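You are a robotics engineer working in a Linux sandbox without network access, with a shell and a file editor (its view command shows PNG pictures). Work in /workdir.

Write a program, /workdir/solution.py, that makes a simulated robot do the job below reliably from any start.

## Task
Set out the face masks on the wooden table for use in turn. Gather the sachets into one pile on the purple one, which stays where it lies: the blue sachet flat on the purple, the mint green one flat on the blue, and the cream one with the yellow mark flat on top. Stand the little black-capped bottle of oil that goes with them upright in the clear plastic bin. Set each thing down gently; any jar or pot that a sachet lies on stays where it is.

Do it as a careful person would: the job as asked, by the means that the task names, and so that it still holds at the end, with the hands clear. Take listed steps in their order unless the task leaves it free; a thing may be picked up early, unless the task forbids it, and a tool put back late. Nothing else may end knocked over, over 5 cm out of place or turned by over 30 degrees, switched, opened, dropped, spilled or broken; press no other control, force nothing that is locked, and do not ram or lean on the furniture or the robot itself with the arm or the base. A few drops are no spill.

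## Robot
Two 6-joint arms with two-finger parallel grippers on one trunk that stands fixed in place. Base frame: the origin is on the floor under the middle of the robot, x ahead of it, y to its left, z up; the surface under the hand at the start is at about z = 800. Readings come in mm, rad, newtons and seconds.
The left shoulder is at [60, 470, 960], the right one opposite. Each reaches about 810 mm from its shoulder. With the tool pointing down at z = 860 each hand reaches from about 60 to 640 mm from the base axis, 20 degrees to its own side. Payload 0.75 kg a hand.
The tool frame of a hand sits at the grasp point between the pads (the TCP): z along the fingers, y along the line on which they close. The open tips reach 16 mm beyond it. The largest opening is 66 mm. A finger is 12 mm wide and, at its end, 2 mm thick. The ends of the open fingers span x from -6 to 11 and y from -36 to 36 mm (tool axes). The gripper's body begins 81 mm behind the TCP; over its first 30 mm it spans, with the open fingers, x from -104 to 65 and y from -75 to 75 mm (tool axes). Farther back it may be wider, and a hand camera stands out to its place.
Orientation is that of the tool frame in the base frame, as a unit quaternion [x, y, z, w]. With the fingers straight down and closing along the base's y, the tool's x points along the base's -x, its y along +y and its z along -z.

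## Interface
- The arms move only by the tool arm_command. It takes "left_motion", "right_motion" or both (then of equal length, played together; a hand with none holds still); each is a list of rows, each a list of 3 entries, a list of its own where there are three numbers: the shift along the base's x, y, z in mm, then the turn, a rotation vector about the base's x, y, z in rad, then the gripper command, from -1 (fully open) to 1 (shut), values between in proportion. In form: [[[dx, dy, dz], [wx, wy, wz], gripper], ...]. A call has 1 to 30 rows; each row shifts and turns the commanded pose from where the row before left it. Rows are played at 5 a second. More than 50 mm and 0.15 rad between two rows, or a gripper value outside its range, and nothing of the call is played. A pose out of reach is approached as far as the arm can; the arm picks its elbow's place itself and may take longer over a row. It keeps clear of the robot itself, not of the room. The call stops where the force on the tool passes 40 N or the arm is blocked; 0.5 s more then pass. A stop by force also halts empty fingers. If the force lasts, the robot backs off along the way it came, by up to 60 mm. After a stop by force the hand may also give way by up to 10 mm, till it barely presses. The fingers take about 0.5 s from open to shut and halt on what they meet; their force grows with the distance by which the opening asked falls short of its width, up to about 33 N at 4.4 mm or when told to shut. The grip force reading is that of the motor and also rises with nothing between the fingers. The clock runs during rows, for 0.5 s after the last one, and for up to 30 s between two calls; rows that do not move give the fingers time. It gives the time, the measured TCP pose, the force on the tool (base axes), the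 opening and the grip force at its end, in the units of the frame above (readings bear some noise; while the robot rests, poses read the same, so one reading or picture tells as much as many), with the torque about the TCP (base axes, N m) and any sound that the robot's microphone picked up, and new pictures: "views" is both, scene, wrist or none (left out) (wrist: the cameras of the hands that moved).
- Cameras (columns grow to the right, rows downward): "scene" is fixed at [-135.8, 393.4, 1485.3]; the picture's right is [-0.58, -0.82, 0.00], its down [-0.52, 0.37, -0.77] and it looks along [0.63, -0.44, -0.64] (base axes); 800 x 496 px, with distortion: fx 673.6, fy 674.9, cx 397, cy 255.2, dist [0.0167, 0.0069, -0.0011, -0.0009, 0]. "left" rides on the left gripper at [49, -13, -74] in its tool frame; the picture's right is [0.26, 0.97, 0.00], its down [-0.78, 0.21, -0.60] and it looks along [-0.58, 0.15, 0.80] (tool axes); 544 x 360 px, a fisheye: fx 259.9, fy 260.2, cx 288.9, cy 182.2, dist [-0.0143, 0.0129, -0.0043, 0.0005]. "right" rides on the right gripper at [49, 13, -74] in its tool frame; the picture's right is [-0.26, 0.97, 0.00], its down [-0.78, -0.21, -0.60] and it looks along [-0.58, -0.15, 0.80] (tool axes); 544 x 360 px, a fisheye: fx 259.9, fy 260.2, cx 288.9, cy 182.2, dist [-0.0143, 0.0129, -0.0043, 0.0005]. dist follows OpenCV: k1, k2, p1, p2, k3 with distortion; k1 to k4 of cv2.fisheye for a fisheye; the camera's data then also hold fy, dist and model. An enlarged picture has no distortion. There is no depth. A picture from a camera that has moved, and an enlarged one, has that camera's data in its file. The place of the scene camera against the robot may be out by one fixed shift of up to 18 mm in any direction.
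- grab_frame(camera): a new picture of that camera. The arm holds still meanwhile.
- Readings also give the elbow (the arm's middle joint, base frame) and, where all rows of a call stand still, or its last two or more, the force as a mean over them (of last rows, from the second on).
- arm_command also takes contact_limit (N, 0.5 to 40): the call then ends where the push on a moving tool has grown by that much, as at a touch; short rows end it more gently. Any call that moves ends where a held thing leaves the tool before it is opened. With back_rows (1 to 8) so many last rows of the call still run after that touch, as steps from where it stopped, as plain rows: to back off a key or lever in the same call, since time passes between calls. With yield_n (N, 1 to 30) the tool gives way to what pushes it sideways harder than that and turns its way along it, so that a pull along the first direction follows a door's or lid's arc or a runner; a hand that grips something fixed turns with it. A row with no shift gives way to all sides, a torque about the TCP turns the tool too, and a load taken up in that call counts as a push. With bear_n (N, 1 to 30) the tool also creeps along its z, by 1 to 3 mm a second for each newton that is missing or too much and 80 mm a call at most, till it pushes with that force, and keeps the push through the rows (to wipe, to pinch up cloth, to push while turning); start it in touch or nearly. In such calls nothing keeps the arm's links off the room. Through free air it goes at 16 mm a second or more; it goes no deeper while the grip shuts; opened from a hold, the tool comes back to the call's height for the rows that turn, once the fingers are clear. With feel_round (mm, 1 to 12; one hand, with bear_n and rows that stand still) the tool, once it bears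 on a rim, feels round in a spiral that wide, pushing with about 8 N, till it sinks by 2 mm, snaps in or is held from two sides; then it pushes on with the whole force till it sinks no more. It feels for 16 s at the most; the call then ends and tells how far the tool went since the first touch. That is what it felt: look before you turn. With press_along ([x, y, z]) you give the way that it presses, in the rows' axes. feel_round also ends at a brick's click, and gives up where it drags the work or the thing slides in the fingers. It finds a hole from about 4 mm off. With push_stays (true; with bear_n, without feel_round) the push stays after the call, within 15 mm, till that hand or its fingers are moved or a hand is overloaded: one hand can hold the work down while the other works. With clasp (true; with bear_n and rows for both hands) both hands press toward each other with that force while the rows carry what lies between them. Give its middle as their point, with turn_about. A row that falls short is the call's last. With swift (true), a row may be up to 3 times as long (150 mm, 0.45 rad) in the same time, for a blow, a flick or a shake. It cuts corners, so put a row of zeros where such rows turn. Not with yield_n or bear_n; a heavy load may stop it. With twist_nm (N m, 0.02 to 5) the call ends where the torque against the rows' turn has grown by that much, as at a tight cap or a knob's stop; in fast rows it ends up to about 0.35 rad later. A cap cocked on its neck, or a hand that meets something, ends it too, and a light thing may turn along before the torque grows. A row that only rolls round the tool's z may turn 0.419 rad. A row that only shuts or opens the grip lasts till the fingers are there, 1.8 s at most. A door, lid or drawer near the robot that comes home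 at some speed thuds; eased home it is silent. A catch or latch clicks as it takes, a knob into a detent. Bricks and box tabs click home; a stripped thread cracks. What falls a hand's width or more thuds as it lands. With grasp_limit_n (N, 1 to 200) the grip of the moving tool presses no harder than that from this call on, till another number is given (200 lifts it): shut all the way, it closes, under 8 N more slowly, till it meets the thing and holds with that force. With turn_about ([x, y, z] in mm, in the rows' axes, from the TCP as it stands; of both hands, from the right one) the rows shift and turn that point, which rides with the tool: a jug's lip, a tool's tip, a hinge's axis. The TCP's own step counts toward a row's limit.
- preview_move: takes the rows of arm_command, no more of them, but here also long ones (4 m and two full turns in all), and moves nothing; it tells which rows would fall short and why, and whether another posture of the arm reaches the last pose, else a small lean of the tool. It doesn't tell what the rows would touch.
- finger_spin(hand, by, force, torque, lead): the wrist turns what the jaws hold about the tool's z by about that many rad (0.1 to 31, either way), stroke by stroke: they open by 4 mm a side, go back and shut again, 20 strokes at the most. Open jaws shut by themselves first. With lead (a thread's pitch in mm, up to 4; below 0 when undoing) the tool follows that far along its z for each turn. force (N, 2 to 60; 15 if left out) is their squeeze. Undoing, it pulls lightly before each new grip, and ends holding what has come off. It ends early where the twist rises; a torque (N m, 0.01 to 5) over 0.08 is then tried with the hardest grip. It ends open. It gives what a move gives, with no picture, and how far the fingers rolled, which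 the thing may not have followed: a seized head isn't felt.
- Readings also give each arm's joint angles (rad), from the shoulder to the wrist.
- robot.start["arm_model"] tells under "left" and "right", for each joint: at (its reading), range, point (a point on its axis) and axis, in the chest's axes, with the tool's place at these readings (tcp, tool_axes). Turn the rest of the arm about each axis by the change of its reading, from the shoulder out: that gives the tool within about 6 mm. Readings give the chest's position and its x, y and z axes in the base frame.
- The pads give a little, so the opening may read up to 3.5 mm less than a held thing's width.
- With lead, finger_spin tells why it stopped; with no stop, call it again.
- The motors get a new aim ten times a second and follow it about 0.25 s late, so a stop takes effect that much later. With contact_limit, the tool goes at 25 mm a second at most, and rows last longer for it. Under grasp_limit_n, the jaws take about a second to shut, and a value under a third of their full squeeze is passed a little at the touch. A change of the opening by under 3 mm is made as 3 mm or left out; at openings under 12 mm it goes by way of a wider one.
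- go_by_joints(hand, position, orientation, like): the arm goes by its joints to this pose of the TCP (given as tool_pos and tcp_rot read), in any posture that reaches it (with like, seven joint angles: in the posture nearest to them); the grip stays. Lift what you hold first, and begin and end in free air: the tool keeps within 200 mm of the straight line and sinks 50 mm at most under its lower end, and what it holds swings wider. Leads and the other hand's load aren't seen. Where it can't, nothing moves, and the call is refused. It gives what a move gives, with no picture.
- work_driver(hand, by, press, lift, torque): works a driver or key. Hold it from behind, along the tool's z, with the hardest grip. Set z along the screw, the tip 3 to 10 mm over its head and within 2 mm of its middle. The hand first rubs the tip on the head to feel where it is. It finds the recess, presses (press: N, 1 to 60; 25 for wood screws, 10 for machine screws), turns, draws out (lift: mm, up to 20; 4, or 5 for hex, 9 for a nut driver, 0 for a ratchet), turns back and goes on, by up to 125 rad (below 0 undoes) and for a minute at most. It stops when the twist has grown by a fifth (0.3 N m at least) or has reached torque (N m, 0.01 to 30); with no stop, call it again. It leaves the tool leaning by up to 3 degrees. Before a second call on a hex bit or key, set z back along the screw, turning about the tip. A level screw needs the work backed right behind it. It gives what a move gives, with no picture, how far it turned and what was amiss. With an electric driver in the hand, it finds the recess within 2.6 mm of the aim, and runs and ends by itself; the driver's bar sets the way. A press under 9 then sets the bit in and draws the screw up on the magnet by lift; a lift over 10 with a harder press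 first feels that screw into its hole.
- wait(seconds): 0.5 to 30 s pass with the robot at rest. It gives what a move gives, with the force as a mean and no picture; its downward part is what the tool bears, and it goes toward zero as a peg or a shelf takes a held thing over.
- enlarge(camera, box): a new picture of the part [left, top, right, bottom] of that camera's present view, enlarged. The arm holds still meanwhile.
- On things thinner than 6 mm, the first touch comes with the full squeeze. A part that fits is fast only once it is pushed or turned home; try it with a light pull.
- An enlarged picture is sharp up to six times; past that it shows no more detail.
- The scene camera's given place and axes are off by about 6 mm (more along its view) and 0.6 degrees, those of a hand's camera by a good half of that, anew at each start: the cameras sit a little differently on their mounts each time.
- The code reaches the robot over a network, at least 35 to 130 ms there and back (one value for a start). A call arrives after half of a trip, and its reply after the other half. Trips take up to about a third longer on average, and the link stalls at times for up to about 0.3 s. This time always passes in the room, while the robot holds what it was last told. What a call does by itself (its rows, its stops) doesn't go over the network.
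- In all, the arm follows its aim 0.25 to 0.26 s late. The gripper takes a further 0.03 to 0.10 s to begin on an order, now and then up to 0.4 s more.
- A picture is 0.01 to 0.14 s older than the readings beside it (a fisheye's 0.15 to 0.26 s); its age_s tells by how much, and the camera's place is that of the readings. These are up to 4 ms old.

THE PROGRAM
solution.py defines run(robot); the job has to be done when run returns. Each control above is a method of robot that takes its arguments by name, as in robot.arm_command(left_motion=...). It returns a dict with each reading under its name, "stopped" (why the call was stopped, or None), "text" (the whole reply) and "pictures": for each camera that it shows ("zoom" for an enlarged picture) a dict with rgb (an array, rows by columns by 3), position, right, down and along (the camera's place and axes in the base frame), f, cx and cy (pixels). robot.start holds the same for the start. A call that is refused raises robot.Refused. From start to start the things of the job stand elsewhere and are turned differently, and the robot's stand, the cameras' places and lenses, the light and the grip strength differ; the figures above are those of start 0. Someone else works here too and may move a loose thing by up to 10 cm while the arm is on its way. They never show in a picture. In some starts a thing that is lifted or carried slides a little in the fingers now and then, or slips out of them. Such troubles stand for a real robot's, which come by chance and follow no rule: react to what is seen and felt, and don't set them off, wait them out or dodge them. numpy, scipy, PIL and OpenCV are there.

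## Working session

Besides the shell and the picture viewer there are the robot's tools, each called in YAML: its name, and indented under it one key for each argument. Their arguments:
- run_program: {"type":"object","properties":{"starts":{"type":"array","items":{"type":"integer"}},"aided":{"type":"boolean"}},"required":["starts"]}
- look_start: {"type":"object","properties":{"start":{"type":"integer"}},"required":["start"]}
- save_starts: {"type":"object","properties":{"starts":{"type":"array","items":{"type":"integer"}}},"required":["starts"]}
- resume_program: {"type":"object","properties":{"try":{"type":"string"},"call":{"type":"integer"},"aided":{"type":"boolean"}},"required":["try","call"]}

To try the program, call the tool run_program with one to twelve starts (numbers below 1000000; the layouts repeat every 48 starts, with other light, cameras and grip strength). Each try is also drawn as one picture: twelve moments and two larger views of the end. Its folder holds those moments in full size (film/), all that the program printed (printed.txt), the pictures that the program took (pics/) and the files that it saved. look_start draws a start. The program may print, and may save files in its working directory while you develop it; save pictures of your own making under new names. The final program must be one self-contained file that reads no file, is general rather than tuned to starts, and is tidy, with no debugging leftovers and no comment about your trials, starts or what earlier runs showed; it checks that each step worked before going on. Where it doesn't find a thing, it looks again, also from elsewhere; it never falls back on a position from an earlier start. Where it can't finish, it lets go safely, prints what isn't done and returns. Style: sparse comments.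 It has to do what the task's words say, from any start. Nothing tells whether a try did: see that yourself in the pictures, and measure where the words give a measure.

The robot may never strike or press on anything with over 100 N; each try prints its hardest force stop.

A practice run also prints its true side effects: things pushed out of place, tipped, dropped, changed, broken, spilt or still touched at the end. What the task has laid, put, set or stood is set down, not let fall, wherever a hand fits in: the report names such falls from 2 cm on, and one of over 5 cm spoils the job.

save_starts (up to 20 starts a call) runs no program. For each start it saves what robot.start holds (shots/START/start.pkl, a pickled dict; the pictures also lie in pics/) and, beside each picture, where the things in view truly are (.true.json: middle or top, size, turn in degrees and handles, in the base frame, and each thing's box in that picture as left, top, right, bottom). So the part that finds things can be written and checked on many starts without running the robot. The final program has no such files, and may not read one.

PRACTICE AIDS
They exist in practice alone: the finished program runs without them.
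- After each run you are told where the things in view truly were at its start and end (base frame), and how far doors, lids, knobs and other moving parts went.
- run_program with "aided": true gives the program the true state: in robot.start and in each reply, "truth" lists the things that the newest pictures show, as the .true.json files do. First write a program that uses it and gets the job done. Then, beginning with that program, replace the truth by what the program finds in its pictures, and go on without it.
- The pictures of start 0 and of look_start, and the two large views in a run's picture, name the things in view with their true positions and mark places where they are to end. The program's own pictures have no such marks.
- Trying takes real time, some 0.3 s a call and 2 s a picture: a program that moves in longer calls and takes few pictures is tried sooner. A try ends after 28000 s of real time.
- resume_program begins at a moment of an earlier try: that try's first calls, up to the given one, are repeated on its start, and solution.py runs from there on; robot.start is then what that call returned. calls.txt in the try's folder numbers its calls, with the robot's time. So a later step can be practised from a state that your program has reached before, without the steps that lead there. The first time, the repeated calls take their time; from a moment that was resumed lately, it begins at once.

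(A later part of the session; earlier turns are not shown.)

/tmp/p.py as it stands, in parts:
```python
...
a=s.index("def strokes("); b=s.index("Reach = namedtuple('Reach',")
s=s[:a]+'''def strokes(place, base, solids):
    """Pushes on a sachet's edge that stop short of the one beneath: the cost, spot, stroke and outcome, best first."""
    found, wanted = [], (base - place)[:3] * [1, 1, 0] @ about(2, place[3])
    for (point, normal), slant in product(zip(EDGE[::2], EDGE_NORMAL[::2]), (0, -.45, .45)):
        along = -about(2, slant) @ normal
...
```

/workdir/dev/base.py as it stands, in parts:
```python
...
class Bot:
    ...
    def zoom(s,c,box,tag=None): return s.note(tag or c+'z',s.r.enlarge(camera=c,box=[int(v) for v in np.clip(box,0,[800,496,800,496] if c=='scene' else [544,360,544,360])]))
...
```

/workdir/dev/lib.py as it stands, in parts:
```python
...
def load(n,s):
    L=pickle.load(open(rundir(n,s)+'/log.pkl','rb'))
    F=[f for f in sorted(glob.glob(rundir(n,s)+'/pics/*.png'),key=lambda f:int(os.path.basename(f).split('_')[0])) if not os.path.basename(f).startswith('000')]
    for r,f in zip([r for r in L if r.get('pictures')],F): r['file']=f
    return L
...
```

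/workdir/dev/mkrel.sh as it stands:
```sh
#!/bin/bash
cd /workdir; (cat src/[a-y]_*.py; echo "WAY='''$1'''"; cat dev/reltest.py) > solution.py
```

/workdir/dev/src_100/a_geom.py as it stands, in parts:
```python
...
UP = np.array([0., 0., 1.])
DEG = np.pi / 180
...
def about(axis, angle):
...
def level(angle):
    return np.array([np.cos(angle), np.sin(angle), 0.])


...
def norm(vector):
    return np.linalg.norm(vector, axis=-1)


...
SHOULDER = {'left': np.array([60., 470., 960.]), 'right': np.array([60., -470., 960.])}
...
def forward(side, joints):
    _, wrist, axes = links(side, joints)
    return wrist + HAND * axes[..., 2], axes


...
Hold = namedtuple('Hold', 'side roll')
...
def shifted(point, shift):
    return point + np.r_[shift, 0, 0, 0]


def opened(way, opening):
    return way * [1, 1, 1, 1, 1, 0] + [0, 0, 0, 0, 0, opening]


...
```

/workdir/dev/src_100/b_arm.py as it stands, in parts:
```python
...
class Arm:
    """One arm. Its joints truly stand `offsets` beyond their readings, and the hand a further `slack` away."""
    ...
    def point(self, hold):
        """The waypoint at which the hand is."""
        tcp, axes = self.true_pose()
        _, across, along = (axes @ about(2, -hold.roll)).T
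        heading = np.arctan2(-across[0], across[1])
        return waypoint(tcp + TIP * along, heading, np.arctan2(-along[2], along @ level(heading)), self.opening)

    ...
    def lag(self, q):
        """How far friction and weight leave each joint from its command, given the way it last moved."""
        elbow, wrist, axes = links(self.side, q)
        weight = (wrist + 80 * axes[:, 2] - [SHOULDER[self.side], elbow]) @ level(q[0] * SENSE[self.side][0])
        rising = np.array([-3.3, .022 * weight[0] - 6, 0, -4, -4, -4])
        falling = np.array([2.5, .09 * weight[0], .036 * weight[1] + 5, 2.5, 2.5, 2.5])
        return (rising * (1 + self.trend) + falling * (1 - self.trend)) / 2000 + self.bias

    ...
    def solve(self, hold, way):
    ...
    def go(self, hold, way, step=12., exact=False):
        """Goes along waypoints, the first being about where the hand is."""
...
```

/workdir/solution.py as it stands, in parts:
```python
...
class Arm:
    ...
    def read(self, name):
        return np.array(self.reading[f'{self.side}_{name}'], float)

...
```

run_program:
  starts: [540,548,581,585,68,500,377,647,628,629,580,620]
  aided: true

```text
start 540: the program ran to its end; ended at 257 s after 143 calls; force stops 0; side effects: none; picture: runs/109_start540/film.png
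truly, at the start (base frame, mm): oil dropper bottle middle [400.0, -8.0, 840.0], turned -90.0 degrees; clear organiser bin top [521.0, -216.0, 803.0], turned -11.0 degrees; face mask sachet middle [370.0, -148.0, 897.0], turned -90.0 degrees; face mask sachet middle [520.0, 44.0, 802.0], turned 174.0 degrees; face mask sachet middle [580.0, 202.0, 855.0], turned -90.0 degrees; face mask sachet middle [380.0, 132.0, 855.0], turned -90.0 degrees; cotton bud pot middle [370.0, -148.0, 847.0], turned -90.0 degrees; lid middle [400.0, -8.0, 874.0], turned -90.0 degrees; clay mask jar middle [380.0, 132.0, 825.0], turned -90.0 degrees; clear organiser bin middle [521.0, -216.0, 837.0], turned -11.0 degrees; face cream jar middle [580.0, 202.0, 825.0], turned -90.0 degrees
truly, at the end (base frame, mm): oil dropper bottle middle [400.0, -8.0, 840.0], turned -90.0 degrees; clear organiser bin top [521.0, -216.0, 803.0], turned -11.0 degrees; face mask sachet middle [542.0, 41.0, 807.0]; face mask sachet middle [520.0, 44.0, 802.0], turned 174.0 degrees; face mask sachet middle [527.0, 39.0, 811.0]; face mask sachet middle [525.0, 38.0, 815.0]
views 5
bl ru f90 p20 >+57 p47/48 s0 o12 s- [b23 +7/z50/36 +10] (-3 -2 t-4) 
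mi lu f90 p20 >-2 p57/58 s20 s- [b27 +7/z53/41 +7] (-1 -2 t2) 
cr lu f90 p20 >-13 p57/58 s0 s- [b28 +8/z57/45 +8] (0 -3 t-4) Done: the sachets are piled and the bottle stands in the bin.
M236

start 548: the program ran to its end; ended at 261 s after 155 calls; force stops 0; side effects: none; picture: runs/109_start548/film.png
truly, at the start (base frame, mm): oil dropper bottle middle [344.0, -10.0, 840.0], turned -90.0 degrees; clear organiser bin top [506.0, -200.0, 803.0], turned 69.0 degrees; face mask sachet middle [314.0, -150.0, 897.0], turned -90.0 degrees; face mask sachet middle [546.0, 29.0, 802.0], turned -33.0 degrees; face mask sachet middle [524.0, 200.0, 855.0], turned -90.0 degrees; face mask sachet middle [324.0, 130.0, 855.0], turned -90.0 degrees; cotton bud pot middle [314.0, -150.0, 847.0], turned -90.0 degrees; lid middle [344.0, -10.0, 874.0], turned -90.0 degrees; clay mask jar middle [324.0, 130.0, 825.0], turned -90.0 degrees; clear organiser bin middle [506.0, -200.0, 837.0], turned 69.0 degrees; face cream jar middle [524.0, 200.0, 825.0], turned -90.0 degrees
truly, at the end (base frame, mm): oil dropper bottle middle [344.0, -10.0, 840.0], turned -90.0 degrees; clear organiser bin top [506.0, -200.0, 803.0], turned 69.0 degrees; face mask sachet middle [546.0, 24.0, 807.0]; face mask sachet middle [546.0, 29.0, 802.0], turned -33.0 degrees; face mask sachet middle [545.0, 27.0, 811.0]; face mask sachet middle [534.0, 29.0, 815.0]
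views 7
bl ru f90 p20 ~46 >+35 p47/48 s0 s- [b30 +7/z46/34 +9] (-4 -3 t-6) 
mi lu f90 p20 >-52 p57/58 s0 s- [b15 +7/z56/40 +8] (-4 -2 t-1) 
cr lu f90 p20 >-22 p47/48 s0 s- [b24 +1/z63/47 +2] (-12 -4 t-4) Done: the sachets are piled and the bottle stands in the bin.
M241

start 581: the program ran to its end; ended at 249 s after 143 calls; force stops 0; side effects: none; picture: runs/109_start581/film.png
truly, at the start (base frame, mm): oil dropper bottle middle [348.0, -10.0, 840.0], turned -90.0 degrees; clear organiser bin top [512.0, -211.0, 803.0], turned 71.0 degrees; face mask sachet middle [318.0, -150.0, 897.0], turned -90.0 degrees; face mask sachet middle [532.0, 44.0, 802.0], turned 176.0 degrees; face mask sachet middle [528.0, 200.0, 855.0], turned -90.0 degrees; face mask sachet middle [328.0, 130.0, 855.0], turned -90.0 degrees; cotton bud pot middle [318.0, -150.0, 847.0], turned -90.0 degrees; lid middle [348.0, -10.0, 874.0], turned -90.0 degrees; clay mask jar middle [328.0, 130.0, 825.0], turned -90.0 degrees; clear organiser bin middle [512.0, -211.0, 837.0], turned 71.0 degrees; face cream jar middle [528.0, 200.0, 825.0], turned -90.0 degrees
truly, at the end (base frame, mm): oil dropper bottle middle [348.0, -10.0, 840.0], turned -90.0 degrees; clear organiser bin top [512.0, -211.0, 803.0], turned 71.0 degrees; face mask sachet middle [532.0, 52.0, 807.0]; face mask sachet middle [532.0, 44.0, 802.0], turned 176.0 degrees; face mask sachet middle [526.0, 48.0, 811.0]; face mask sachet middle [525.0, 42.0, 815.0]; dial middle [-50.0, -720.0, 868.0], turned to 0.0 degrees (shut 0.0, open 355.0)
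truly, parts that move: dial turns from 0 (shut) to 355 (open) degrees: 0 at the start, 0 to 0 on the way, 0 at the end
views 6
bl ru f90 p20 >+37 p47/48 s0 s- [b25 +7/z43/33 +12] (2 8 t3) 
mi lu f90 p20 >-12 p57/58 s0 s- [b22 +6/z56/40 +6] (-5 -2 t-3) 
cr lu f90 p20 >-12 p57/58 s0 s- [b21 +8/z61/45 +6] (-5 -5 t-3) Done: the sachets are piled and the bottle stands in the bin.
M239

start 585: the program ran to its end; ended at 234 s after 144 calls; force stops 0; side effects: none; picture: runs/109_start585/film.png
truly, at the start (base frame, mm): oil dropper bottle middle [400.0, 56.0, 840.0], turned -90.0 degrees; clear organiser bin top [530.0, -134.0, 803.0], turned 0.0 degrees; face mask sachet middle [370.0, -84.0, 897.0], turned -90.0 degrees; face mask sachet middle [527.0, 90.0, 802.0], turned 118.0 degrees; face mask sachet middle [580.0, 266.0, 855.0], turned -90.0 degrees; face mask sachet middle [380.0, 196.0, 855.0], turned -90.0 degrees; cotton bud pot middle [370.0, -84.0, 847.0], turned -90.0 degrees; lid middle [400.0, 56.0, 874.0], turned -90.0 degrees; clay mask jar middle [380.0, 196.0, 825.0], turned -90.0 degrees; clear organiser bin middle [530.0, -134.0, 837.0], turned 0.0 degrees
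truly, at the end (base frame, mm): oil dropper bottle middle [400.0, 56.0, 840.0], turned -90.0 degrees; clear organiser bin top [530.0, -134.0, 803.0], turned 0.0 degrees; face mask sachet middle [527.0, 85.0, 807.0]; face mask sachet middle [527.0, 90.0, 802.0], turned 118.0 degrees; face mask sachet middle [528.0, 89.0, 811.0]; face mask sachet middle [527.0, 89.0, 815.0]; lid middle [380.0, 196.0, 848.0], turned -90.0 degrees
views 5
bl ru f90 p20 >+40 p47/48 s20 o12 s- [b21 +8/z40/32 -2] (-11 6 t5) 
mi lu f78 p29 >-79 p47/48 s0 s- [b15 +4/z49/38 +4] (-1 0 t-10) 
cr lu f90 p20 >-69 p38/39 s0 s- [b20 +5/z49/40 +6] (0 0 t-6) Done: the sachets are piled and the bottle stands in the bin.
M238

start 68: the program ran to its end; ended at 289 s after 169 calls; force stops 0; side effects: none; picture: runs/109_start68/film.png
truly, at the start (base frame, mm): oil dropper bottle middle [344.0, -10.0, 840.0], turned -90.0 degrees; clear organiser bin top [506.0, -200.0, 803.0], turned 69.0 degrees; face mask sachet middle [314.0, -150.0, 897.0], turned -90.0 degrees; face mask sachet middle [546.0, 29.0, 802.0], turned -33.0 degrees; face mask sachet middle [524.0, 200.0, 855.0], turned -90.0 degrees; face mask sachet middle [324.0, 130.0, 855.0], turned -90.0 degrees; cotton bud pot middle [314.0, -150.0, 847.0], turned -90.0 degrees; clay mask jar middle [324.0, 130.0, 825.0], turned -90.0 degrees; lid middle [344.0, -10.0, 874.0], turned -90.0 degrees; clear organiser bin middle [506.0, -200.0, 837.0], turned 69.0 degrees; face cream jar middle [524.0, 200.0, 825.0], turned -90.0 degrees
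truly, at the end (base frame, mm): oil dropper bottle middle [344.0, -10.0, 840.0], turned -90.0 degrees; clear organiser bin top [506.0, -200.0, 803.0], turned 69.0 degrees; face mask sachet middle [524.0, 24.0, 806.0]; face mask sachet middle [546.0, 29.0, 802.0], turned -33.0 degrees; face mask sachet middle [533.0, 27.0, 811.0]; face mask sachet middle [541.0, 20.0, 815.0]
views 10
bl ru f90 p20 ~51 >+26 p47/48 s0 s- [b22 +7/z45/35 -4] (-21 8 t10) 
mi lu f90 p20 >-52 p57/58 s0 s- [b16 +7/z55/39 +7] (-4 -3 t0) 
cr lu f90 p20 >-32 p57/58 s0 s- [b13 +9/z52/44 +10] (3 -6 t-1) Done: the sachets are piled and the bottle stands in the bin.
M242

start 500: the program ran to its end; ended at 259 s after 152 calls; force stops 0; side effects: none; picture: runs/109_start500/film.png
truly, at the start (base frame, mm): oil dropper bottle middle [344.0, -10.0, 840.0], turned -90.0 degrees; clear organiser bin top [506.0, -200.0, 803.0], turned 69.0 degrees; face mask sachet middle [314.0, -150.0, 897.0], turned -90.0 degrees; face mask sachet middle [546.0, 29.0, 802.0], turned -33.0 degrees; face mask sachet middle [524.0, 200.0, 855.0], turned -90.0 degrees; face mask sachet middle [324.0, 130.0, 855.0], turned -90.0 degrees; lid middle [344.0, -10.0, 874.0], turned -90.0 degrees; cotton bud pot middle [314.0, -150.0, 847.0], turned -90.0 degrees; clay mask jar middle [324.0, 130.0, 825.0], turned -90.0 degrees; clear organiser bin middle [506.0, -200.0, 837.0], turned 69.0 degrees
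truly, at the end (base frame, mm): oil dropper bottle middle [344.0, -10.0, 840.0], turned -90.0 degrees; clear organiser bin top [506.0, -200.0, 803.0], turned 69.0 degrees; face mask sachet middle [547.0, 35.0, 807.0]; face mask sachet middle [546.0, 29.0, 802.0], turned -33.0 degrees; face mask sachet middle [544.0, 44.0, 811.0]; face mask sachet middle [533.0, 38.0, 815.0]
views 8
bl ru f90 p20 >+26 p47/48 s0 s- [b22 +8/z42/34 +10] (4 4 t4) 
mi lu f90 p20 >-52 p57/58 s0 s- [b18 +1/z63/39 +0] (-12 5 t3) 
cr lu f90 p20 >-31 p57/58 s0 s- [b19 +2/z69/46 +3] (-12 -4 t-5) Done: the sachets are piled and the bottle stands in the bin.
M242

start 377: the program ran to its end; ended at 255 s after 145 calls; force stops 0; side effects: none; picture: runs/109_start377/film.png
truly, at the start (base frame, mm): oil dropper bottle middle [383.0, -60.0, 840.0], turned -90.0 degrees; clear organiser bin top [526.0, -259.0, 803.0], turned -158.0 degrees; face mask sachet middle [353.0, -200.0, 897.0], turned -90.0 degrees; face mask sachet middle [586.0, -9.0, 802.0], turned -142.0 degrees; face mask sachet middle [563.0, 150.0, 855.0], turned -90.0 degrees; face mask sachet middle [363.0, 80.0, 855.0], turned -90.0 degrees; lid middle [383.0, -60.0, 874.0], turned -90.0 degrees; cotton bud pot middle [353.0, -200.0, 847.0], turned -90.0 degrees; clay mask jar middle [363.0, 80.0, 825.0], turned -90.0 degrees; clear organiser bin middle [526.0, -259.0, 837.0], turned -158.0 degrees
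truly, at the end (base frame, mm): oil dropper bottle middle [383.0, -60.0, 840.0], turned -90.0 degrees; clear organiser bin top [526.0, -259.0, 803.0], turned -158.0 degrees; face mask sachet middle [577.0, -28.0, 807.0]; face mask sachet middle [586.0, -9.0, 802.0], turned -142.0 degrees; face mask sachet middle [574.0, -20.0, 810.0]; face mask sachet middle [578.0, -18.0, 814.0]; cotton bud pot middle [353.0, -199.0, 847.0], turned -90.0 degrees; dial middle [0.0, -770.0, 868.0], turned to 0.0 degrees (shut 0.0, open 355.0)
truly, parts that move: dial turns from 0 (shut) to 355 (open) degrees: 0 at the start, 0 to 0 on the way, 0 at the end
views 7
bl ru f90 p20 >+31 p47/48 s0 s- [b26 +6/z46/34 -5] (-19 -1 t-1) 
mi lu f90 p20 >-52 p47/48 s20 s- [b20 +4/z50/39 +7] (-4 -6 t-2) 
cr lu f90 p20 T0.26 >-53 p47/48 s0 s- [b20 +6/z55/43 +9] (-3 -6 t-2) Done: the sachets are piled and the bottle stands in the bin.
M240

start 647: the program ran to its end; ended at 261 s after 143 calls; force stops 0; side effects: none; picture: runs/109_start647/film.png
truly, at the start (base frame, mm): oil dropper bottle middle [348.0, -10.0, 840.0], turned -90.0 degrees; clear organiser bin top [519.0, -202.0, 803.0], turned 160.0 degrees; face mask sachet middle [318.0, -150.0, 897.0], turned -90.0 degrees; face mask sachet middle [577.0, 31.0, 802.0], turned -48.0 degrees; face mask sachet middle [528.0, 200.0, 855.0], turned -90.0 degrees; face mask sachet middle [328.0, 130.0, 855.0], turned -90.0 degrees; cotton bud pot middle [318.0, -150.0, 847.0], turned -90.0 degrees; lid middle [348.0, -10.0, 874.0], turned -90.0 degrees; clay mask jar middle [328.0, 130.0, 825.0], turned -90.0 degrees; face cream jar middle [528.0, 200.0, 825.0], turned -90.0 degrees; clear organiser bin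 middle [519.0, -202.0, 837.0], turned 160.0 degrees
truly, at the end (base frame, mm): oil dropper bottle middle [348.0, -10.0, 840.0], turned -90.0 degrees; clear organiser bin top [519.0, -202.0, 803.0], turned 160.0 degrees; face mask sachet middle [573.0, 23.0, 807.0]; face mask sachet middle [577.0, 31.0, 802.0], turned -48.0 degrees; face mask sachet middle [571.0, 23.0, 811.0]; face mask sachet middle [573.0, 29.0, 815.0]
views 8
bl rd f0 p20 <bl0.50 w0.00?33><bl0.41 w0.00?36>>+24 p38/39 s0 s- [b34 +3/z46/30 +3] (-8 -1 t0) 
mi lu f90 p20 >-50 p47/48 s0 s- [b18 +6/z52/39 +7] (1 -5 t-2) 
cr lu f90 p20 >-20 p47/48 s0 s- [b21 +5/z57/45 +5] (-3 2 t0) Done: the sachets are piled and the bottle stands in the bin.
M242

start 628: the program ran to its end; ended at 239 s after 144 calls; force stops 0; side effects: none; picture: runs/109_start628/film.png
truly, at the start (base frame, mm): oil dropper bottle middle [450.0, 66.0, 840.0], turned -90.0 degrees; face mask sachet middle [420.0, -74.0, 897.0], turned -90.0 degrees; face mask sachet middle [615.0, 119.0, 802.0], turned 141.0 degrees; face mask sachet middle [630.0, 276.0, 855.0], turned -90.0 degrees; face mask sachet middle [430.0, 206.0, 855.0], turned -90.0 degrees; cotton bud pot middle [420.0, -74.0, 847.0], turned -90.0 degrees; lid middle [450.0, 66.0, 874.0], turned -90.0 degrees; clay mask jar middle [430.0, 206.0, 825.0], turned -90.0 degrees; clear organiser bin middle [564.0, -148.0, 837.0], turned -175.0 degrees; face cream jar middle [630.0, 276.0, 825.0], turned -90.0 degrees
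truly, at the end (base frame, mm): oil dropper bottle middle [450.0, 66.0, 840.0], turned -90.0 degrees; clear organiser bin top [564.0, -148.0, 803.0], turned -175.0 degrees; face mask sachet middle [653.0, 93.0, 806.0]; face mask sachet middle [613.0, 119.0, 802.0], turned 142.0 degrees; face mask sachet middle [632.0, 110.0, 810.0]; face mask sachet middle [625.0, 116.0, 815.0]; dial middle [0.0, -770.0, 868.0], turned to 0.0 degrees (shut 0.0, open 355.0); lid middle [430.0, 203.0, 848.0], turned -90.0 degrees
truly, parts that move: dial turns from 0 (shut) to 355 (open) degrees: 0 at the start, 0 to 0 on the way, 0 at the end
views 5
bl lu f102 p20 >-2 p47/48 s0 o20 s- [b14 +31/z30/33 +32] (27 -9 t-8) 
mi lu f90 p24 >-62 p47/48 s0 s- [b21 +6/z52/38 +6] (-3 1 t3) 
cr lu f90 p20 >-52 p38/39 s0 s- [b21 +4/z51/43 +3] (-1 3 t2) Done: the sachets are piled and the bottle stands in the bin.
M238

start 629: the program ran to its end; ended at 252 s after 143 calls; force stops 0; side effects: none; picture: runs/109_start629/film.png
truly, at the start (base frame, mm): oil dropper bottle middle [348.0, -10.0, 840.0], turned -90.0 degrees; clear organiser bin top [512.0, -211.0, 803.0], turned 71.0 degrees; face mask sachet middle [318.0, -150.0, 897.0], turned -90.0 degrees; face mask sachet middle [532.0, 44.0, 802.0], turned 176.0 degrees; face mask sachet middle [528.0, 200.0, 855.0], turned -90.0 degrees; face mask sachet middle [328.0, 130.0, 855.0], turned -90.0 degrees; clay mask jar middle [328.0, 130.0, 825.0], turned -90.0 degrees; lid middle [348.0, -10.0, 874.0], turned -90.0 degrees; cotton bud pot middle [318.0, -150.0, 847.0], turned -90.0 degrees; face cream jar middle [528.0, 200.0, 825.0], turned -90.0 degrees; clear organiser bin middle [512.0, -211.0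, 837.0], turned 71.0 degrees
truly, at the end (base frame, mm): oil dropper bottle middle [348.0, -10.0, 840.0], turned -90.0 degrees; face mask sachet middle [523.0, 38.0, 807.0]; face mask sachet middle [532.0, 44.0, 802.0], turned 176.0 degrees; face mask sachet middle [533.0, 36.0, 811.0]; face mask sachet middle [533.0, 38.0, 815.0]; dial middle [-50.0, -720.0, 868.0], turned to 0.0 degrees (shut 0.0, open 355.0)
truly, parts that move: dial turns from 0 (shut) to 355 (open) degrees: 0 at the start, 0 to 0 on the way, 0 at the end
views 6
bl ru f90 p20 >+37 p47/48 s0 s- [b26 +6/z49/35 +6] (-8 -1 t0) 
mi lu f90 p20 >-12 p57/58 s0 s- [b19 +9/z49/40 +10] (8 -4 t-3) 
cr lu f90 p20 >-12 p57/58 s0 s- [b23 +9/z58/46 +10] (2 -1 t-3) Done: the sachets are piled and the bottle stands in the bin.
M241

start 580: the program ran to its end; ended at 248 s after 142 calls; force stops 0; side effects: none; picture: runs/109_start580/film.png
truly, at the start (base frame, mm): oil dropper bottle middle [450.0, 66.0, 840.0], turned -90.0 degrees; face mask sachet middle [420.0, -74.0, 897.0], turned -90.0 degrees; face mask sachet middle [615.0, 119.0, 802.0], turned 141.0 degrees; face mask sachet middle [630.0, 276.0, 855.0], turned -90.0 degrees; face mask sachet middle [430.0, 206.0, 855.0], turned -90.0 degrees; cotton bud pot middle [420.0, -74.0, 847.0], turned -90.0 degrees; lid middle [450.0, 66.0, 874.0], turned -90.0 degrees; clay mask jar middle [430.0, 206.0, 825.0], turned -90.0 degrees; clear organiser bin middle [564.0, -148.0, 837.0], turned -175.0 degrees
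truly, at the end (base frame, mm): oil dropper bottle middle [450.0, 66.0, 840.0], turned -90.0 degrees; clear organiser bin top [564.0, -148.0, 803.0], turned -175.0 degrees; face mask sachet middle [635.0, 93.0, 806.0]; face mask sachet middle [615.0, 119.0, 802.0], turned 141.0 degrees; face mask sachet middle [635.0, 101.0, 810.0]; face mask sachet middle [627.0, 101.0, 815.0]; dial middle [0.0, -770.0, 868.0], turned to 0.0 degrees (shut 0.0, open 355.0); lid middle [430.0, 202.0, 848.0], turned -90.0 degrees
truly, parts that move: dial turns from 0 (shut) to 355 (open) degrees: 0 at the start, 0 to 0 on the way, 0 at the end
views 5
bl lu f102 p20 >-2 p47/48 s0 o20 s- [b21 +13/z43/34 +15] (7 -11 t1) 
mi lu f90 p24 >-62 p47/48 s0 s- [b13 +6/z48/39 +10] (10 5 t4) 
cr lu f90 p20 >-52 p38/39 s0 s- [b16 +3/z50/45 +6] (6 -3 t-2) Done: the sachets are piled and the bottle stands in the bin.
M236

start 620: the program ran to its end; ended at 241 s after 144 calls; force stops 0; side effects: none; picture: runs/109_start620/film.png
truly, at the start (base frame, mm): oil dropper bottle middle [450.0, 64.0, 840.0], turned -90.0 degrees; clear organiser bin top [573.0, -103.0, 803.0], turned 161.0 degrees; face mask sachet middle [420.0, -76.0, 897.0], turned -90.0 degrees; face mask sachet middle [648.0, 115.0, 802.0], turned -176.0 degrees; face mask sachet middle [630.0, 274.0, 855.0], turned -90.0 degrees; face mask sachet middle [430.0, 204.0, 855.0], turned -90.0 degrees; cotton bud pot middle [420.0, -76.0, 847.0], turned -90.0 degrees; lid middle [450.0, 64.0, 874.0], turned -90.0 degrees; clear organiser bin middle [573.0, -103.0, 837.0], turned 161.0 degrees; clay mask jar middle [430.0, 204.0, 825.0], turned -90.0 degrees; face cream jar middle [630.0, 274.0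, 825.0], turned -90.0 degrees
truly, at the end (base frame, mm): oil dropper bottle middle [450.0, 64.0, 840.0], turned -90.0 degrees; clear organiser bin top [573.0, -103.0, 803.0], turned 161.0 degrees; face mask sachet middle [672.0, 99.0, 806.0]; face mask sachet middle [648.0, 115.0, 802.0], turned -176.0 degrees; face mask sachet middle [648.0, 115.0, 811.0]; face mask sachet middle [652.0, 106.0, 815.0]; dial middle [0.0, -720.0, 868.0], turned to 0.0 degrees (shut 0.0, open 355.0); kitchen timer middle [0.0, -720.0, 837.0], turned -170.0 degrees; lid middle [430.0, 199.0, 848.0], turned -90.0 degrees
truly, parts that move: dial turns from 0 (shut) to 355 (open) degrees: 0 at the start, 0 to 0 on the way, 0 at the end
views 5
bl lu f102 p20 >-1 p47/48 s20 s- [b21 +9/z41/34 +12] (9 0 t11) 
mi lu f102 p20 >-51 p47/48 s20 s- [b27 +4/z52/39 +6] (-9 2 t8) 
cr lu f90 p20 >-11 p47/48 s0 s- [b21 +4/z54/47 +5] (4 -9 t-4) Done: the sachets are piled and the bottle stands in the bin.
M240
```

```bash
cd /workdir && cp dev/final_100.py solution.py
```

```text
(no output)
```

```bash
cd /workdir && md5sum solution.py dev/final_100.py && cat > dev/relstat.py <<'E'
exec(open('/workdir/dev/lib.py').read())
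for n in sys.argv[1:]:
  for d in sorted(glob.glob('/workdir/runs/%03d_start*'%int(n))):
    L=pickle.load(open(d+'/log.pkl','rb')); name=None
    for r in L:
        if r['call']=='mark' and r['tag']=='pick': name=r['name']
        if r['call']=='mark' and r['tag']=='release' and (name=='blue' or '-a' in os.environ.get('O','')):
            print(d.split('start')[1],name[:2],'p%d'%r['o'][0,5],' | '.join('far%+3d near%4d z%2d tip%4d z%2d'%tuple(a[:5]) for a in r['o']))
E
python dev/relstat.py 109
```

```text
70427b51a85d732b14bb7c9ff3ac1407  solution.py
70427b51a85d732b14bb7c9ff3ac1407  dev/final_100.py
377 bl p47 far +0 near -26 z49 tip   0 z32 | far +6 near -21 z46 tip   0 z34 | far -5 near -42 z17 tip -36 z22
500 bl p47 far +0 near -22 z47 tip   0 z33 | far +8 near -17 z42 tip   0 z34 | far+10 near -24 z 7 tip -36 z21
540 bl p47 far +0 near -23 z53 tip   0 z34 | far +7 near -18 z50 tip   1 z36 | far+10 near -26 z 7 tip -36 z21
548 bl p46 far +0 near -30 z50 tip   0 z33 | far +7 near -26 z46 tip   0 z34 | far +9 near -32 z 7 tip -36 z20
580 bl p47 far +0 near -21 z48 tip   0 z33 | far+13 near -12 z43 tip   0 z34 | far+15 near -18 z 8 tip -35 z23
581 bl p47 far +0 near -25 z49 tip  -1 z33 | far +7 near -22 z43 tip   0 z33 | far+12 near -24 z 7 tip -39 z18
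585 bl p47 far +0 near -21 z46 tip  -2 z32 | far +8 near -16 z40 tip  -1 z32 | far -2 near -34 z 6 tip -38 z20
620 bl p47 far +0 near -21 z44 tip   0 z32 | far +9 near -15 z41 tip   0 z34 | far+12 near -18 z 8 tip -36 z21
628 bl p46 far +0 near -14 z51 tip   0 z33 | far+31 near   4 z30 tip   0 z33 | far+32 near   2 z 8 tip -39 z22
629 bl p47 far +0 near -26 z51 tip   0 z32 | far +6 near -23 z49 tip   0 z35 | far +6 near -32 z 7 tip -36 z20
647 bl p38 far +0 near -34 z50 tip   0 z32 | far +3 near -32 z46 tip  -2 z30 | far +3 near -40 z 7 tip -36 z22
68 bl p47 far +0 near -22 z48 tip  -1 z34 | far +7 near -19 z45 tip   0 z35 | far -4 near -39 z14 tip -36 z21
```

```bash
cd /workdir && cat > dev/reltest.py <<'E'

def run(robot):
    s=robot.start; side=min(SHOULDER,key=lambda k:s[k+'_width']); arm=Arm(robot,side); arm.opening=24.
    hold=min((Hold(side,r) for r in (np.pi/2,-np.pi/2)),key=lambda h:abs(arm.point(h)[4]-.8))
    last=arm.point(hold); ahead,pitch=level(last[3]),last[4]; across=ahead*np.sin(pitch)+UP*np.cos(pitch); H=about(2,last[3])
    q0,q1=arm.solve(hold,np.array([shifted(last,-12*across),last]))
    arm.trend=np.clip((q1-q0)/.002,-1,1); arm.aim=forward(side,q1-arm.lag(q1)); P=[last]
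    def tell(tag):
        r=robot.grab_frame(camera=side); p=arm.point(hold); low=p[:3]-(level(p[3])*np.sin(p[4])+UP*np.cos(p[4]))*arm.read('width')/2
        W=[t for t in r['truth'] if 'corners' in t and norm(np.array(t['centre'])-low)<150]
        if not W: return
        t=max(W,key=lambda t:t['centre'][2]+t['top_z']); C=(np.array(t['corners'])-last[:3])@H; C=C[np.argsort(C[:,0])]
        print(tag,'far %d near %d,z%d tip %d,z%d;'%(C[2:,0].mean(),C[:2,0].mean(),C[:2,2].mean()+last[2]-800,(low-last[:3])@ahead,low[2]-800),end=' ')
    def move(v,opening,step=5,dp=0):
        P.append(opened(shifted(P[-1],v),opening)+[0,0,0,0,dp*DEG,0]); arm.go(hold,np.array(P[-2:]),step); tell('>')
    print('p%d'%(pitch/DEG),end=' '); tell('0')
    exec(WAY)
E
dev/mkrel.sh "move(-37*ahead-12*UP,24); move(70*UP-15*ahead,24,15)"
```

```text
(no output)
```

resume_program:
  try: "101_start647"
  call: 100
  aided: true

```text
start 647: the program ran to its end; ended at 215 s after 5 calls; force stops 0; side effects: face mask sachet was let fall 4 cm into its place; picture: runs/110_start647/film.png
truly, at the start (base frame, mm): oil dropper bottle middle [348.0, -10.0, 840.0], turned -90.0 degrees; clear organiser bin top [519.0, -202.0, 803.0], turned 160.0 degrees; face mask sachet middle [318.0, -150.0, 897.0], turned -90.0 degrees; face mask sachet middle [577.0, 31.0, 802.0], turned -48.0 degrees; face mask sachet middle [528.0, 200.0, 855.0], turned -90.0 degrees; face mask sachet middle [328.0, 130.0, 855.0], turned -90.0 degrees; cotton bud pot middle [318.0, -150.0, 847.0], turned -90.0 degrees; lid middle [348.0, -10.0, 874.0], turned -90.0 degrees; clay mask jar middle [328.0, 130.0, 825.0], turned -90.0 degrees; face cream jar middle [528.0, 200.0, 825.0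], turned -90.0 degrees; clear organiser bin middle [519.0, -202.0, 837.0], turned 160.0 degrees
truly, at the end (base frame, mm): oil dropper bottle middle [348.0, -10.0, 840.0], turned -90.0 degrees; clear organiser bin top [519.0, -202.0, 803.0], turned 160.0 degrees; face mask sachet middle [574.0, 23.0, 807.0]; face mask sachet middle [577.0, 31.0, 802.0], turned -48.0 degrees; face mask sachet middle [536.0, 67.0, 809.0]; face mask sachet middle [328.0, 130.0, 855.0], turned -90.0 degrees; lid middle [528.0, 198.0, 848.0], turned -90.0 degrees; face cream jar middle [528.0, 198.0, 825.0], turned -90.0 degrees; lid middle [348.0, -10.0, 874.0], turned -90.0 degrees; clay mask jar middle [328.0, 130.0, 825.0], turned -90.0 degrees; clear organiser bin middle [519.0, -202.0, 837.0], turned 160.0 degrees; cotton bud pot middle [318.0, -150.0, 847.0], turned -90.0 degrees
p45 0 far 65 near -33,z57 tip -8,z41; > far 34 near -69,z45 tip -45,z29; > far 18 near -94,z4 tip -60,z98;
```

```bash
cd /workdir && dev/mkrel.sh "move(8*across,40); move(-37*ahead-12*UP,40); move(70*UP-15*ahead,40,15)"
```

```text
(no output)
```

resume_program:
  try: "101_start647"
  call: 100
  aided: true

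```text
start 647: the program ran to its end; ended at 217 s after 7 calls; force stops 0; side effects: face mask sachet was let fall 3 cm into its place; picture: runs/111_start647/film.png
truly, at the start (base frame, mm): oil dropper bottle middle [348.0, -10.0, 840.0], turned -90.0 degrees; clear organiser bin top [519.0, -202.0, 803.0], turned 160.0 degrees; face mask sachet middle [318.0, -150.0, 897.0], turned -90.0 degrees; face mask sachet middle [577.0, 31.0, 802.0], turned -48.0 degrees; face mask sachet middle [528.0, 200.0, 855.0], turned -90.0 degrees; face mask sachet middle [328.0, 130.0, 855.0], turned -90.0 degrees; cotton bud pot middle [318.0, -150.0, 847.0], turned -90.0 degrees; lid middle [348.0, -10.0, 874.0], turned -90.0 degrees; clay mask jar middle [328.0, 130.0, 825.0], turned -90.0 degrees; face cream jar middle [528.0, 200.0, 825.0], turned -90.0 degrees; clear organiser bin middle [519.0, -202.0, 837.0], turned 160.0 degrees
truly, at the end (base frame, mm): oil dropper bottle middle [348.0, -10.0, 840.0], turned -90.0 degrees; clear organiser bin top [519.0, -202.0, 803.0], turned 160.0 degrees; face mask sachet middle [574.0, 23.0, 807.0]; face mask sachet middle [577.0, 31.0, 802.0], turned -48.0 degrees; face mask sachet middle [546.0, 53.0, 810.0]; face mask sachet middle [328.0, 130.0, 855.0], turned -90.0 degrees; lid middle [528.0, 198.0, 848.0], turned -90.0 degrees; face cream jar middle [528.0, 198.0, 825.0], turned -90.0 degrees; lid middle [348.0, -10.0, 874.0], turned -90.0 degrees; clay mask jar middle [328.0, 130.0, 825.0], turned -90.0 degrees; clear organiser bin middle [519.0, -202.0, 837.0], turned 160.0 degrees; cotton bud pot middle [318.0, -150.0, 847.0], turned -90.0 degrees
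p45 0 far 65 near -33,z57 tip -8,z41; > far 65 near -33,z59 tip -8,z42; > far 33 near -70,z45 tip -45,z29; > far 35 near -77,z5 tip -59,z101;
```

```bash
cd /workdir && cp dev/final_100.py solution.py
```

```text
(no output)
```

```bash
cd /workdir && dev/mkrel.sh "robot.enlarge(camera='left',box=[230,110,400,330]); move(20*across,64); robot.enlarge(camera='left',box=[240,90,420,330]); robot.enlarge(camera='scene',box=[260,270,400,370]); robot.grab_frame(camera='right')"
```

```text
(no output)
```

resume_program:
  try: "101_start647"
  call: 100
  aided: true

```text
start 647: the program ran to its end; ended at 213 s after 7 calls; force stops 0; side effects: mask cucumber is still touched; picture: runs/112_start647/film.png
truly, at the start (base frame, mm): oil dropper bottle middle [348.0, -10.0, 840.0], turned -90.0 degrees; clear organiser bin top [519.0, -202.0, 803.0], turned 160.0 degrees; face mask sachet middle [318.0, -150.0, 897.0], turned -90.0 degrees; face mask sachet middle [577.0, 31.0, 802.0], turned -48.0 degrees; face mask sachet middle [528.0, 200.0, 855.0], turned -90.0 degrees; face mask sachet middle [328.0, 130.0, 855.0], turned -90.0 degrees; cotton bud pot middle [318.0, -150.0, 847.0], turned -90.0 degrees; lid middle [348.0, -10.0, 874.0], turned -90.0 degrees; clay mask jar middle [328.0, 130.0, 825.0], turned -90.0 degrees; face cream jar middle [528.0, 200.0, 825.0], turned -90.0 degrees; clear organiser bin middle [519.0, -202.0, 837.0], turned 160.0 degrees
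truly, at the end (base frame, mm): oil dropper bottle middle [348.0, -10.0, 840.0], turned -90.0 degrees; clear organiser bin top [519.0, -202.0, 803.0], turned 160.0 degrees; face mask sachet middle [575.0, 22.0, 807.0]; face mask sachet middle [577.0, 31.0, 802.0], turned -48.0 degrees; face mask sachet middle [571.0, 23.0, 831.0]; face mask sachet middle [328.0, 130.0, 855.0], turned -90.0 degrees; lid middle [528.0, 198.0, 848.0], turned -90.0 degrees; face cream jar middle [528.0, 198.0, 825.0], turned -90.0 degrees; lid middle [348.0, -10.0, 874.0], turned -90.0 degrees; clear organiser bin middle [519.0, -202.0, 837.0], turned 160.0 degrees; clay mask jar middle [328.0, 130.0, 825.0], turned -90.0 degrees; cotton bud pot middle [318.0, -150.0, 847.0], turned -90.0 degrees
p45 0 far 65 near -33,z57 tip -8,z41; > far 68 near -31,z58 tip -7,z43;
```

```bash
cd /workdir && cp dev/final_100.py solution.py; python - <<'E'
exec(open('/workdir/dev/lib.py').read())
ims=[]
for f in sorted(glob.glob('runs/112_start647/pics/*zoom.png')):
    im=cv2.imread(f)[:,:,::-1].astype(float); im=(255*(im/255)**.55).astype(np.uint8); s=640/im.shape[0]
    ims.append(cv2.resize(im,None,fx=s,fy=s))
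cv2.imwrite('view/a.png',np.hstack(ims)[:,:,::-1])
E
```

```text
(no output)
```

View /workdir/view/a.png

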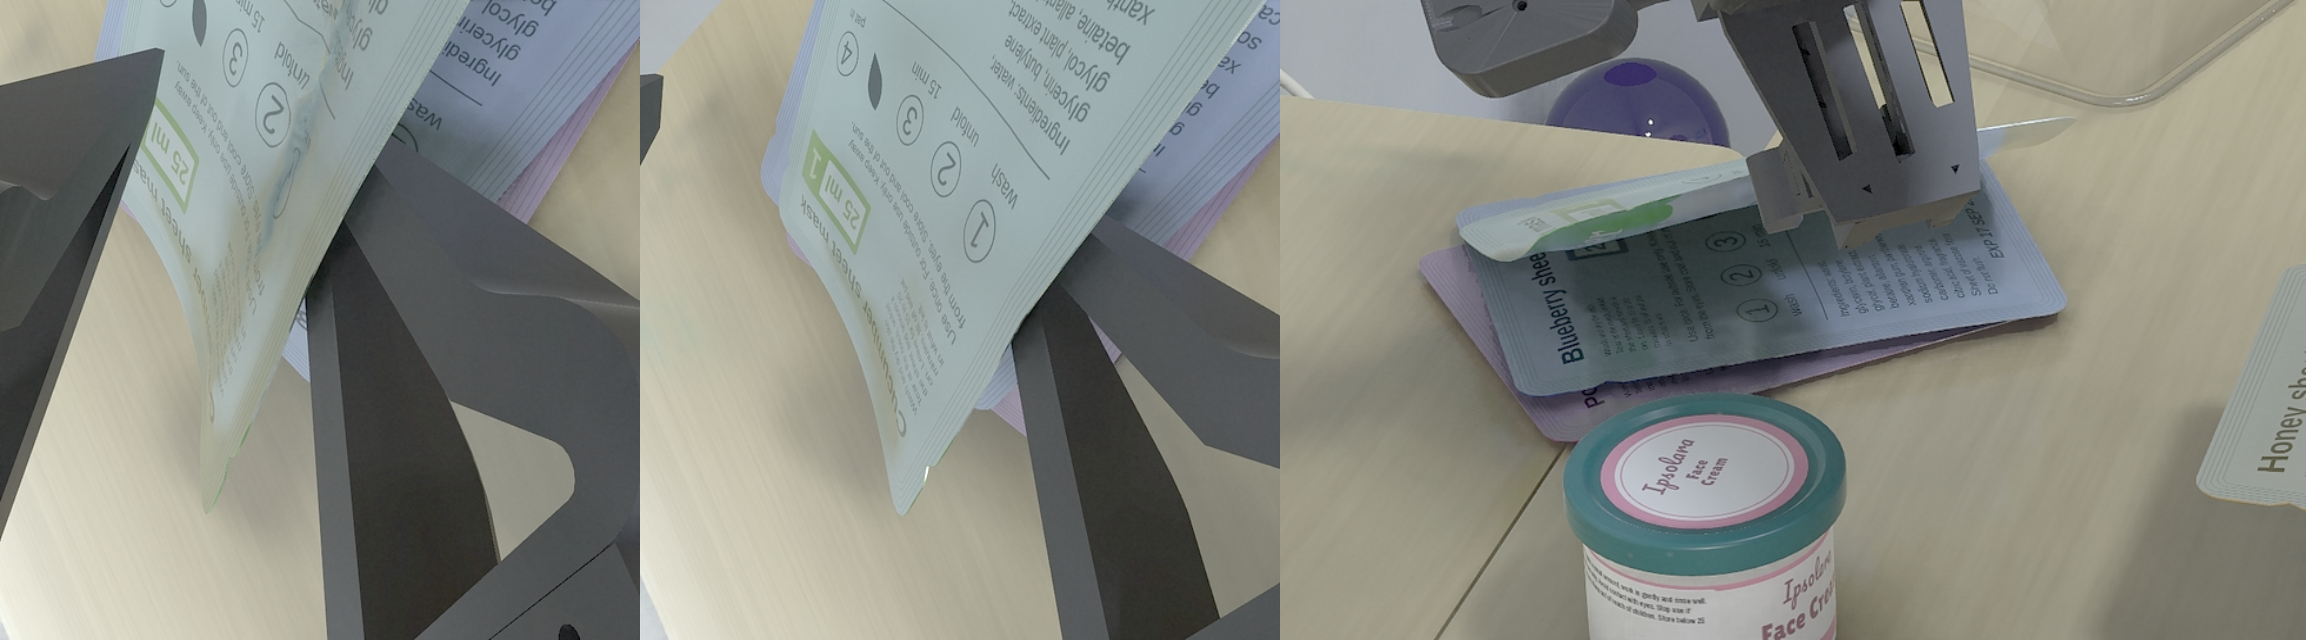

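```bash
cd /workdir && dev/mkrel.sh "move(-12*ahead-4*UP,24,5,4); move(-12*ahead-4*UP,24,5,4); move(-13*ahead-4*UP,24,5,4); move(70*UP-15*ahead,24,15)"
```

```text
(no output)
```

resume_program:
  try: "101_start647"
  call: 100
  aided: true

```text
start 647: the program ran to its end; ended at 217 s after 9 calls; force stops 0; side effects: face mask sachet was let fall 2 cm into its place; picture: runs/113_start647/film.png
truly, at the start (base frame, mm): oil dropper bottle middle [348.0, -10.0, 840.0], turned -90.0 degrees; clear organiser bin top [519.0, -202.0, 803.0], turned 160.0 degrees; face mask sachet middle [318.0, -150.0, 897.0], turned -90.0 degrees; face mask sachet middle [577.0, 31.0, 802.0], turned -48.0 degrees; face mask sachet middle [528.0, 200.0, 855.0], turned -90.0 degrees; face mask sachet middle [328.0, 130.0, 855.0], turned -90.0 degrees; cotton bud pot middle [318.0, -150.0, 847.0], turned -90.0 degrees; lid middle [348.0, -10.0, 874.0], turned -90.0 degrees; clay mask jar middle [328.0, 130.0, 825.0], turned -90.0 degrees; face cream jar middle [528.0, 200.0, 825.0], turned -90.0 degrees; clear organiser bin middle [519.0, -202.0, 837.0], turned 160.0 degrees
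truly, at the end (base frame, mm): oil dropper bottle middle [348.0, -10.0, 840.0], turned -90.0 degrees; clear organiser bin top [519.0, -202.0, 803.0], turned 160.0 degrees; face mask sachet middle [575.0, 22.0, 807.0]; face mask sachet middle [577.0, 31.0, 802.0], turned -48.0 degrees; face mask sachet middle [554.0, 51.0, 810.0]; face mask sachet middle [328.0, 130.0, 855.0], turned -90.0 degrees; lid middle [528.0, 198.0, 848.0], turned -90.0 degrees; face cream jar middle [528.0, 198.0, 825.0], turned -90.0 degrees; lid middle [348.0, -10.0, 874.0], turned -90.0 degrees; clay mask jar middle [328.0, 130.0, 825.0], turned -90.0 degrees; clear organiser bin middle [519.0, -202.0, 837.0], turned 160.0 degrees; cotton bud pot middle [318.0, -150.0, 847.0], turned -90.0 degrees
p45 0 far 65 near -33,z57 tip -8,z41; > far 55 near -43,z58 tip -19,z41; > far 42 near -56,z56 tip -33,z37; > far 41 near -63,z49 tip -45,z33; > far 41 near -70,z8 tip -61,z102;
```

```bash
cd /workdir && dev/mkrel.sh "move(-18*UP,24); move(-18*ahead,24); move(-19*ahead,24); move(70*UP-15*ahead,24,15)"
```

```text
(no output)
```

resume_program:
  try: "101_start647"
  call: 100
  aided: true

```text
start 647: the program ran to its end; ended at 218 s after 9 calls; force stops 0; side effects: none; picture: runs/114_start647/film.png
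truly, at the start (base frame, mm): oil dropper bottle middle [348.0, -10.0, 840.0], turned -90.0 degrees; clear organiser bin top [519.0, -202.0, 803.0], turned 160.0 degrees; face mask sachet middle [318.0, -150.0, 897.0], turned -90.0 degrees; face mask sachet middle [577.0, 31.0, 802.0], turned -48.0 degrees; face mask sachet middle [528.0, 200.0, 855.0], turned -90.0 degrees; face mask sachet middle [328.0, 130.0, 855.0], turned -90.0 degrees; cotton bud pot middle [318.0, -150.0, 847.0], turned -90.0 degrees; lid middle [348.0, -10.0, 874.0], turned -90.0 degrees; clay mask jar middle [328.0, 130.0, 825.0], turned -90.0 degrees; face cream jar middle [528.0, 200.0, 825.0], turned -90.0 degrees; clear organiser bin middle [519.0, -202.0, 837.0], turned 160.0 degrees
truly, at the end (base frame, mm): oil dropper bottle middle [348.0, -10.0, 840.0], turned -90.0 degrees; clear organiser bin top [519.0, -202.0, 803.0], turned 160.0 degrees; face mask sachet middle [575.0, 22.0, 807.0]; face mask sachet middle [577.0, 31.0, 802.0], turned -48.0 degrees; face mask sachet middle [573.0, 22.0, 811.0]; face mask sachet middle [328.0, 130.0, 855.0], turned -90.0 degrees; lid middle [528.0, 198.0, 848.0], turned -90.0 degrees; face cream jar middle [528.0, 198.0, 825.0], turned -90.0 degrees; lid middle [348.0, -10.0, 874.0], turned -90.0 degrees; clay mask jar middle [328.0, 130.0, 825.0], turned -90.0 degrees; clear organiser bin middle [519.0, -202.0, 837.0], turned 160.0 degrees; cotton bud pot middle [318.0, -150.0, 847.0], turned -90.0 degrees
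p45 0 far 65 near -33,z57 tip -8,z41; > far 70 near -33,z41 tip -8,z24; > far 75 near -35,z24 tip -26,z21; > far 75 near -36,z11 tip -45,z22; > far 76 near -37,z11 tip -60,z93;
```

```bash
cd /workdir && dev/mkrel.sh "move(-37*ahead-12*UP,24,45); move(70*UP-15*ahead,24,15)"
```

```text
(no output)
```

resume_program:
  try: "101_start647"
  call: 100
  aided: true

```text
start 647: the program ran to its end; ended at 214 s after 5 calls; force stops 0; side effects: none; picture: runs/115_start647/film.png
truly, at the start (base frame, mm): oil dropper bottle middle [348.0, -10.0, 840.0], turned -90.0 degrees; clear organiser bin top [519.0, -202.0, 803.0], turned 160.0 degrees; face mask sachet middle [318.0, -150.0, 897.0], turned -90.0 degrees; face mask sachet middle [577.0, 31.0, 802.0], turned -48.0 degrees; face mask sachet middle [528.0, 200.0, 855.0], turned -90.0 degrees; face mask sachet middle [328.0, 130.0, 855.0], turned -90.0 degrees; cotton bud pot middle [318.0, -150.0, 847.0], turned -90.0 degrees; lid middle [348.0, -10.0, 874.0], turned -90.0 degrees; clay mask jar middle [328.0, 130.0, 825.0], turned -90.0 degrees; face cream jar middle [528.0, 200.0, 825.0], turned -90.0 degrees; clear organiser bin middle [519.0, -202.0, 837.0], turned 160.0 degrees
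truly, at the end (base frame, mm): oil dropper bottle middle [348.0, -10.0, 840.0], turned -90.0 degrees; clear organiser bin top [519.0, -202.0, 803.0], turned 160.0 degrees; face mask sachet middle [568.0, 32.0, 807.0]; face mask sachet middle [577.0, 31.0, 802.0], turned -48.0 degrees; face mask sachet middle [556.0, 40.0, 811.0]; face mask sachet middle [328.0, 130.0, 855.0], turned -90.0 degrees; lid middle [528.0, 198.0, 848.0], turned -90.0 degrees; face cream jar middle [528.0, 198.0, 825.0], turned -90.0 degrees; lid middle [348.0, -10.0, 874.0], turned -90.0 degrees; clay mask jar middle [328.0, 130.0, 825.0], turned -90.0 degrees; clear organiser bin middle [519.0, -202.0, 837.0], turned 160.0 degrees; cotton bud pot middle [318.0, -150.0, 847.0], turned -90.0 degrees
p45 0 far 65 near -33,z57 tip -8,z41; > far 51 near -57,z33 tip -46,z27; > far 51 near -61,z10 tip -60,z98;
```

```bash
cd /workdir && cp dev/final_100.py solution.py
```

```text
(no output)
```

```bash
cd /workdir && cat dev/tplan.py; nproc; cat dev/ed.py
```

```text
exec(open('/workdir/dev/lib.py').read())
from multiprocessing import Pool
_ch=cheapest
def cheapest(*a):
    global LAST
    r=_ch(*a); LAST=r; return r
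def one(s):
    W=truth(s); rng=np.random.default_rng(s)
    if s>=48:
        d=rng.normal(0,6,2)
        for k in W: W[k][:2]+=d+rng.normal(0,2,2); W[k][3]+=rng.normal(0,.02)
    out='%2d'%s; t0=time.time()
    pile=W['purple'].copy()
    for i,n in enumerate(ORDER[1:]):
        base=[PLATFORM,cylinder(W['bottle'],16,83),Solid(W['bin'],BIN,15.)]+[slab(W[k]) for k in ORDER[i+2:]]
        st={k:stand_under(W[k]) for k in ORDER[1:]}
        try: g,l=plan_sachet(W[n],W[n],pile,base+[v for k,v in st.items() if k!=n],base+list(st.values()),())
        except Trouble: out+=' | NONE'; continue
        finally: pile[2]+=5
        out+=' | %s%s f%3d h%+4d p%d/%d >%+4d a%2d p%d/%d s%2d'%(g.hold.side[0],'u' if g.hold.roll*OUTWARD[g.hold.side]<0 else 'd',round(g.angle/DEG)%180,round(wrap(W[n][3]+g.angle)/DEG),round(g.pitch/DEG),round(g.hang/DEG),round(wrap(pile[3]+l.turn)/DEG),round(abs(wrap(l.turn-g.angle,np.pi))/DEG),round(l.pitch/DEG),round(l.hang/DEG),l.slide)+' c%d%s'%(LAST[0][0],' o%d'%round(norm(l.offset))*int(norm(l.offset)>0))
        wy,sl=lay_way(g,l,pile-[0,0,5,0]); so=base+list(st.values()); out+=' d%d/%d'%(clearance(sheet_points(g,wy[:3],sl[:3]),so),clearance(sheet_points(g,wy[2:],sl[2:]),so))
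        if os.environ.get('ONLY'): break
    return out
if __name__=='__main__':
    S=[int(a) for a in sys.argv[1:]] or range(48)
    with Pool(2) as p:
        for o in p.imap(one,S): print(o,flush=True)
2
def sub(f,a,b,cnt=1):
    s=open(f).read(); assert s.count(a)>=1,(f,a); assert cnt==0 or s.count(a)==cnt,(f,a,s.count(a)); open(f,'w').write(s.replace(a,b))
def cut(f,a,b,new=''):
    s=open(f).read(); i=s.index(a); j=s.index(b,i); open(f,'w').write(s[:i]+new+s[j:])
A,B,V,W,X,D,J=['/workdir/src/'+n+'.py' for n in 'a_geom b_arm c_vision c_world c_x_search d_plan e_job'.split()]
```

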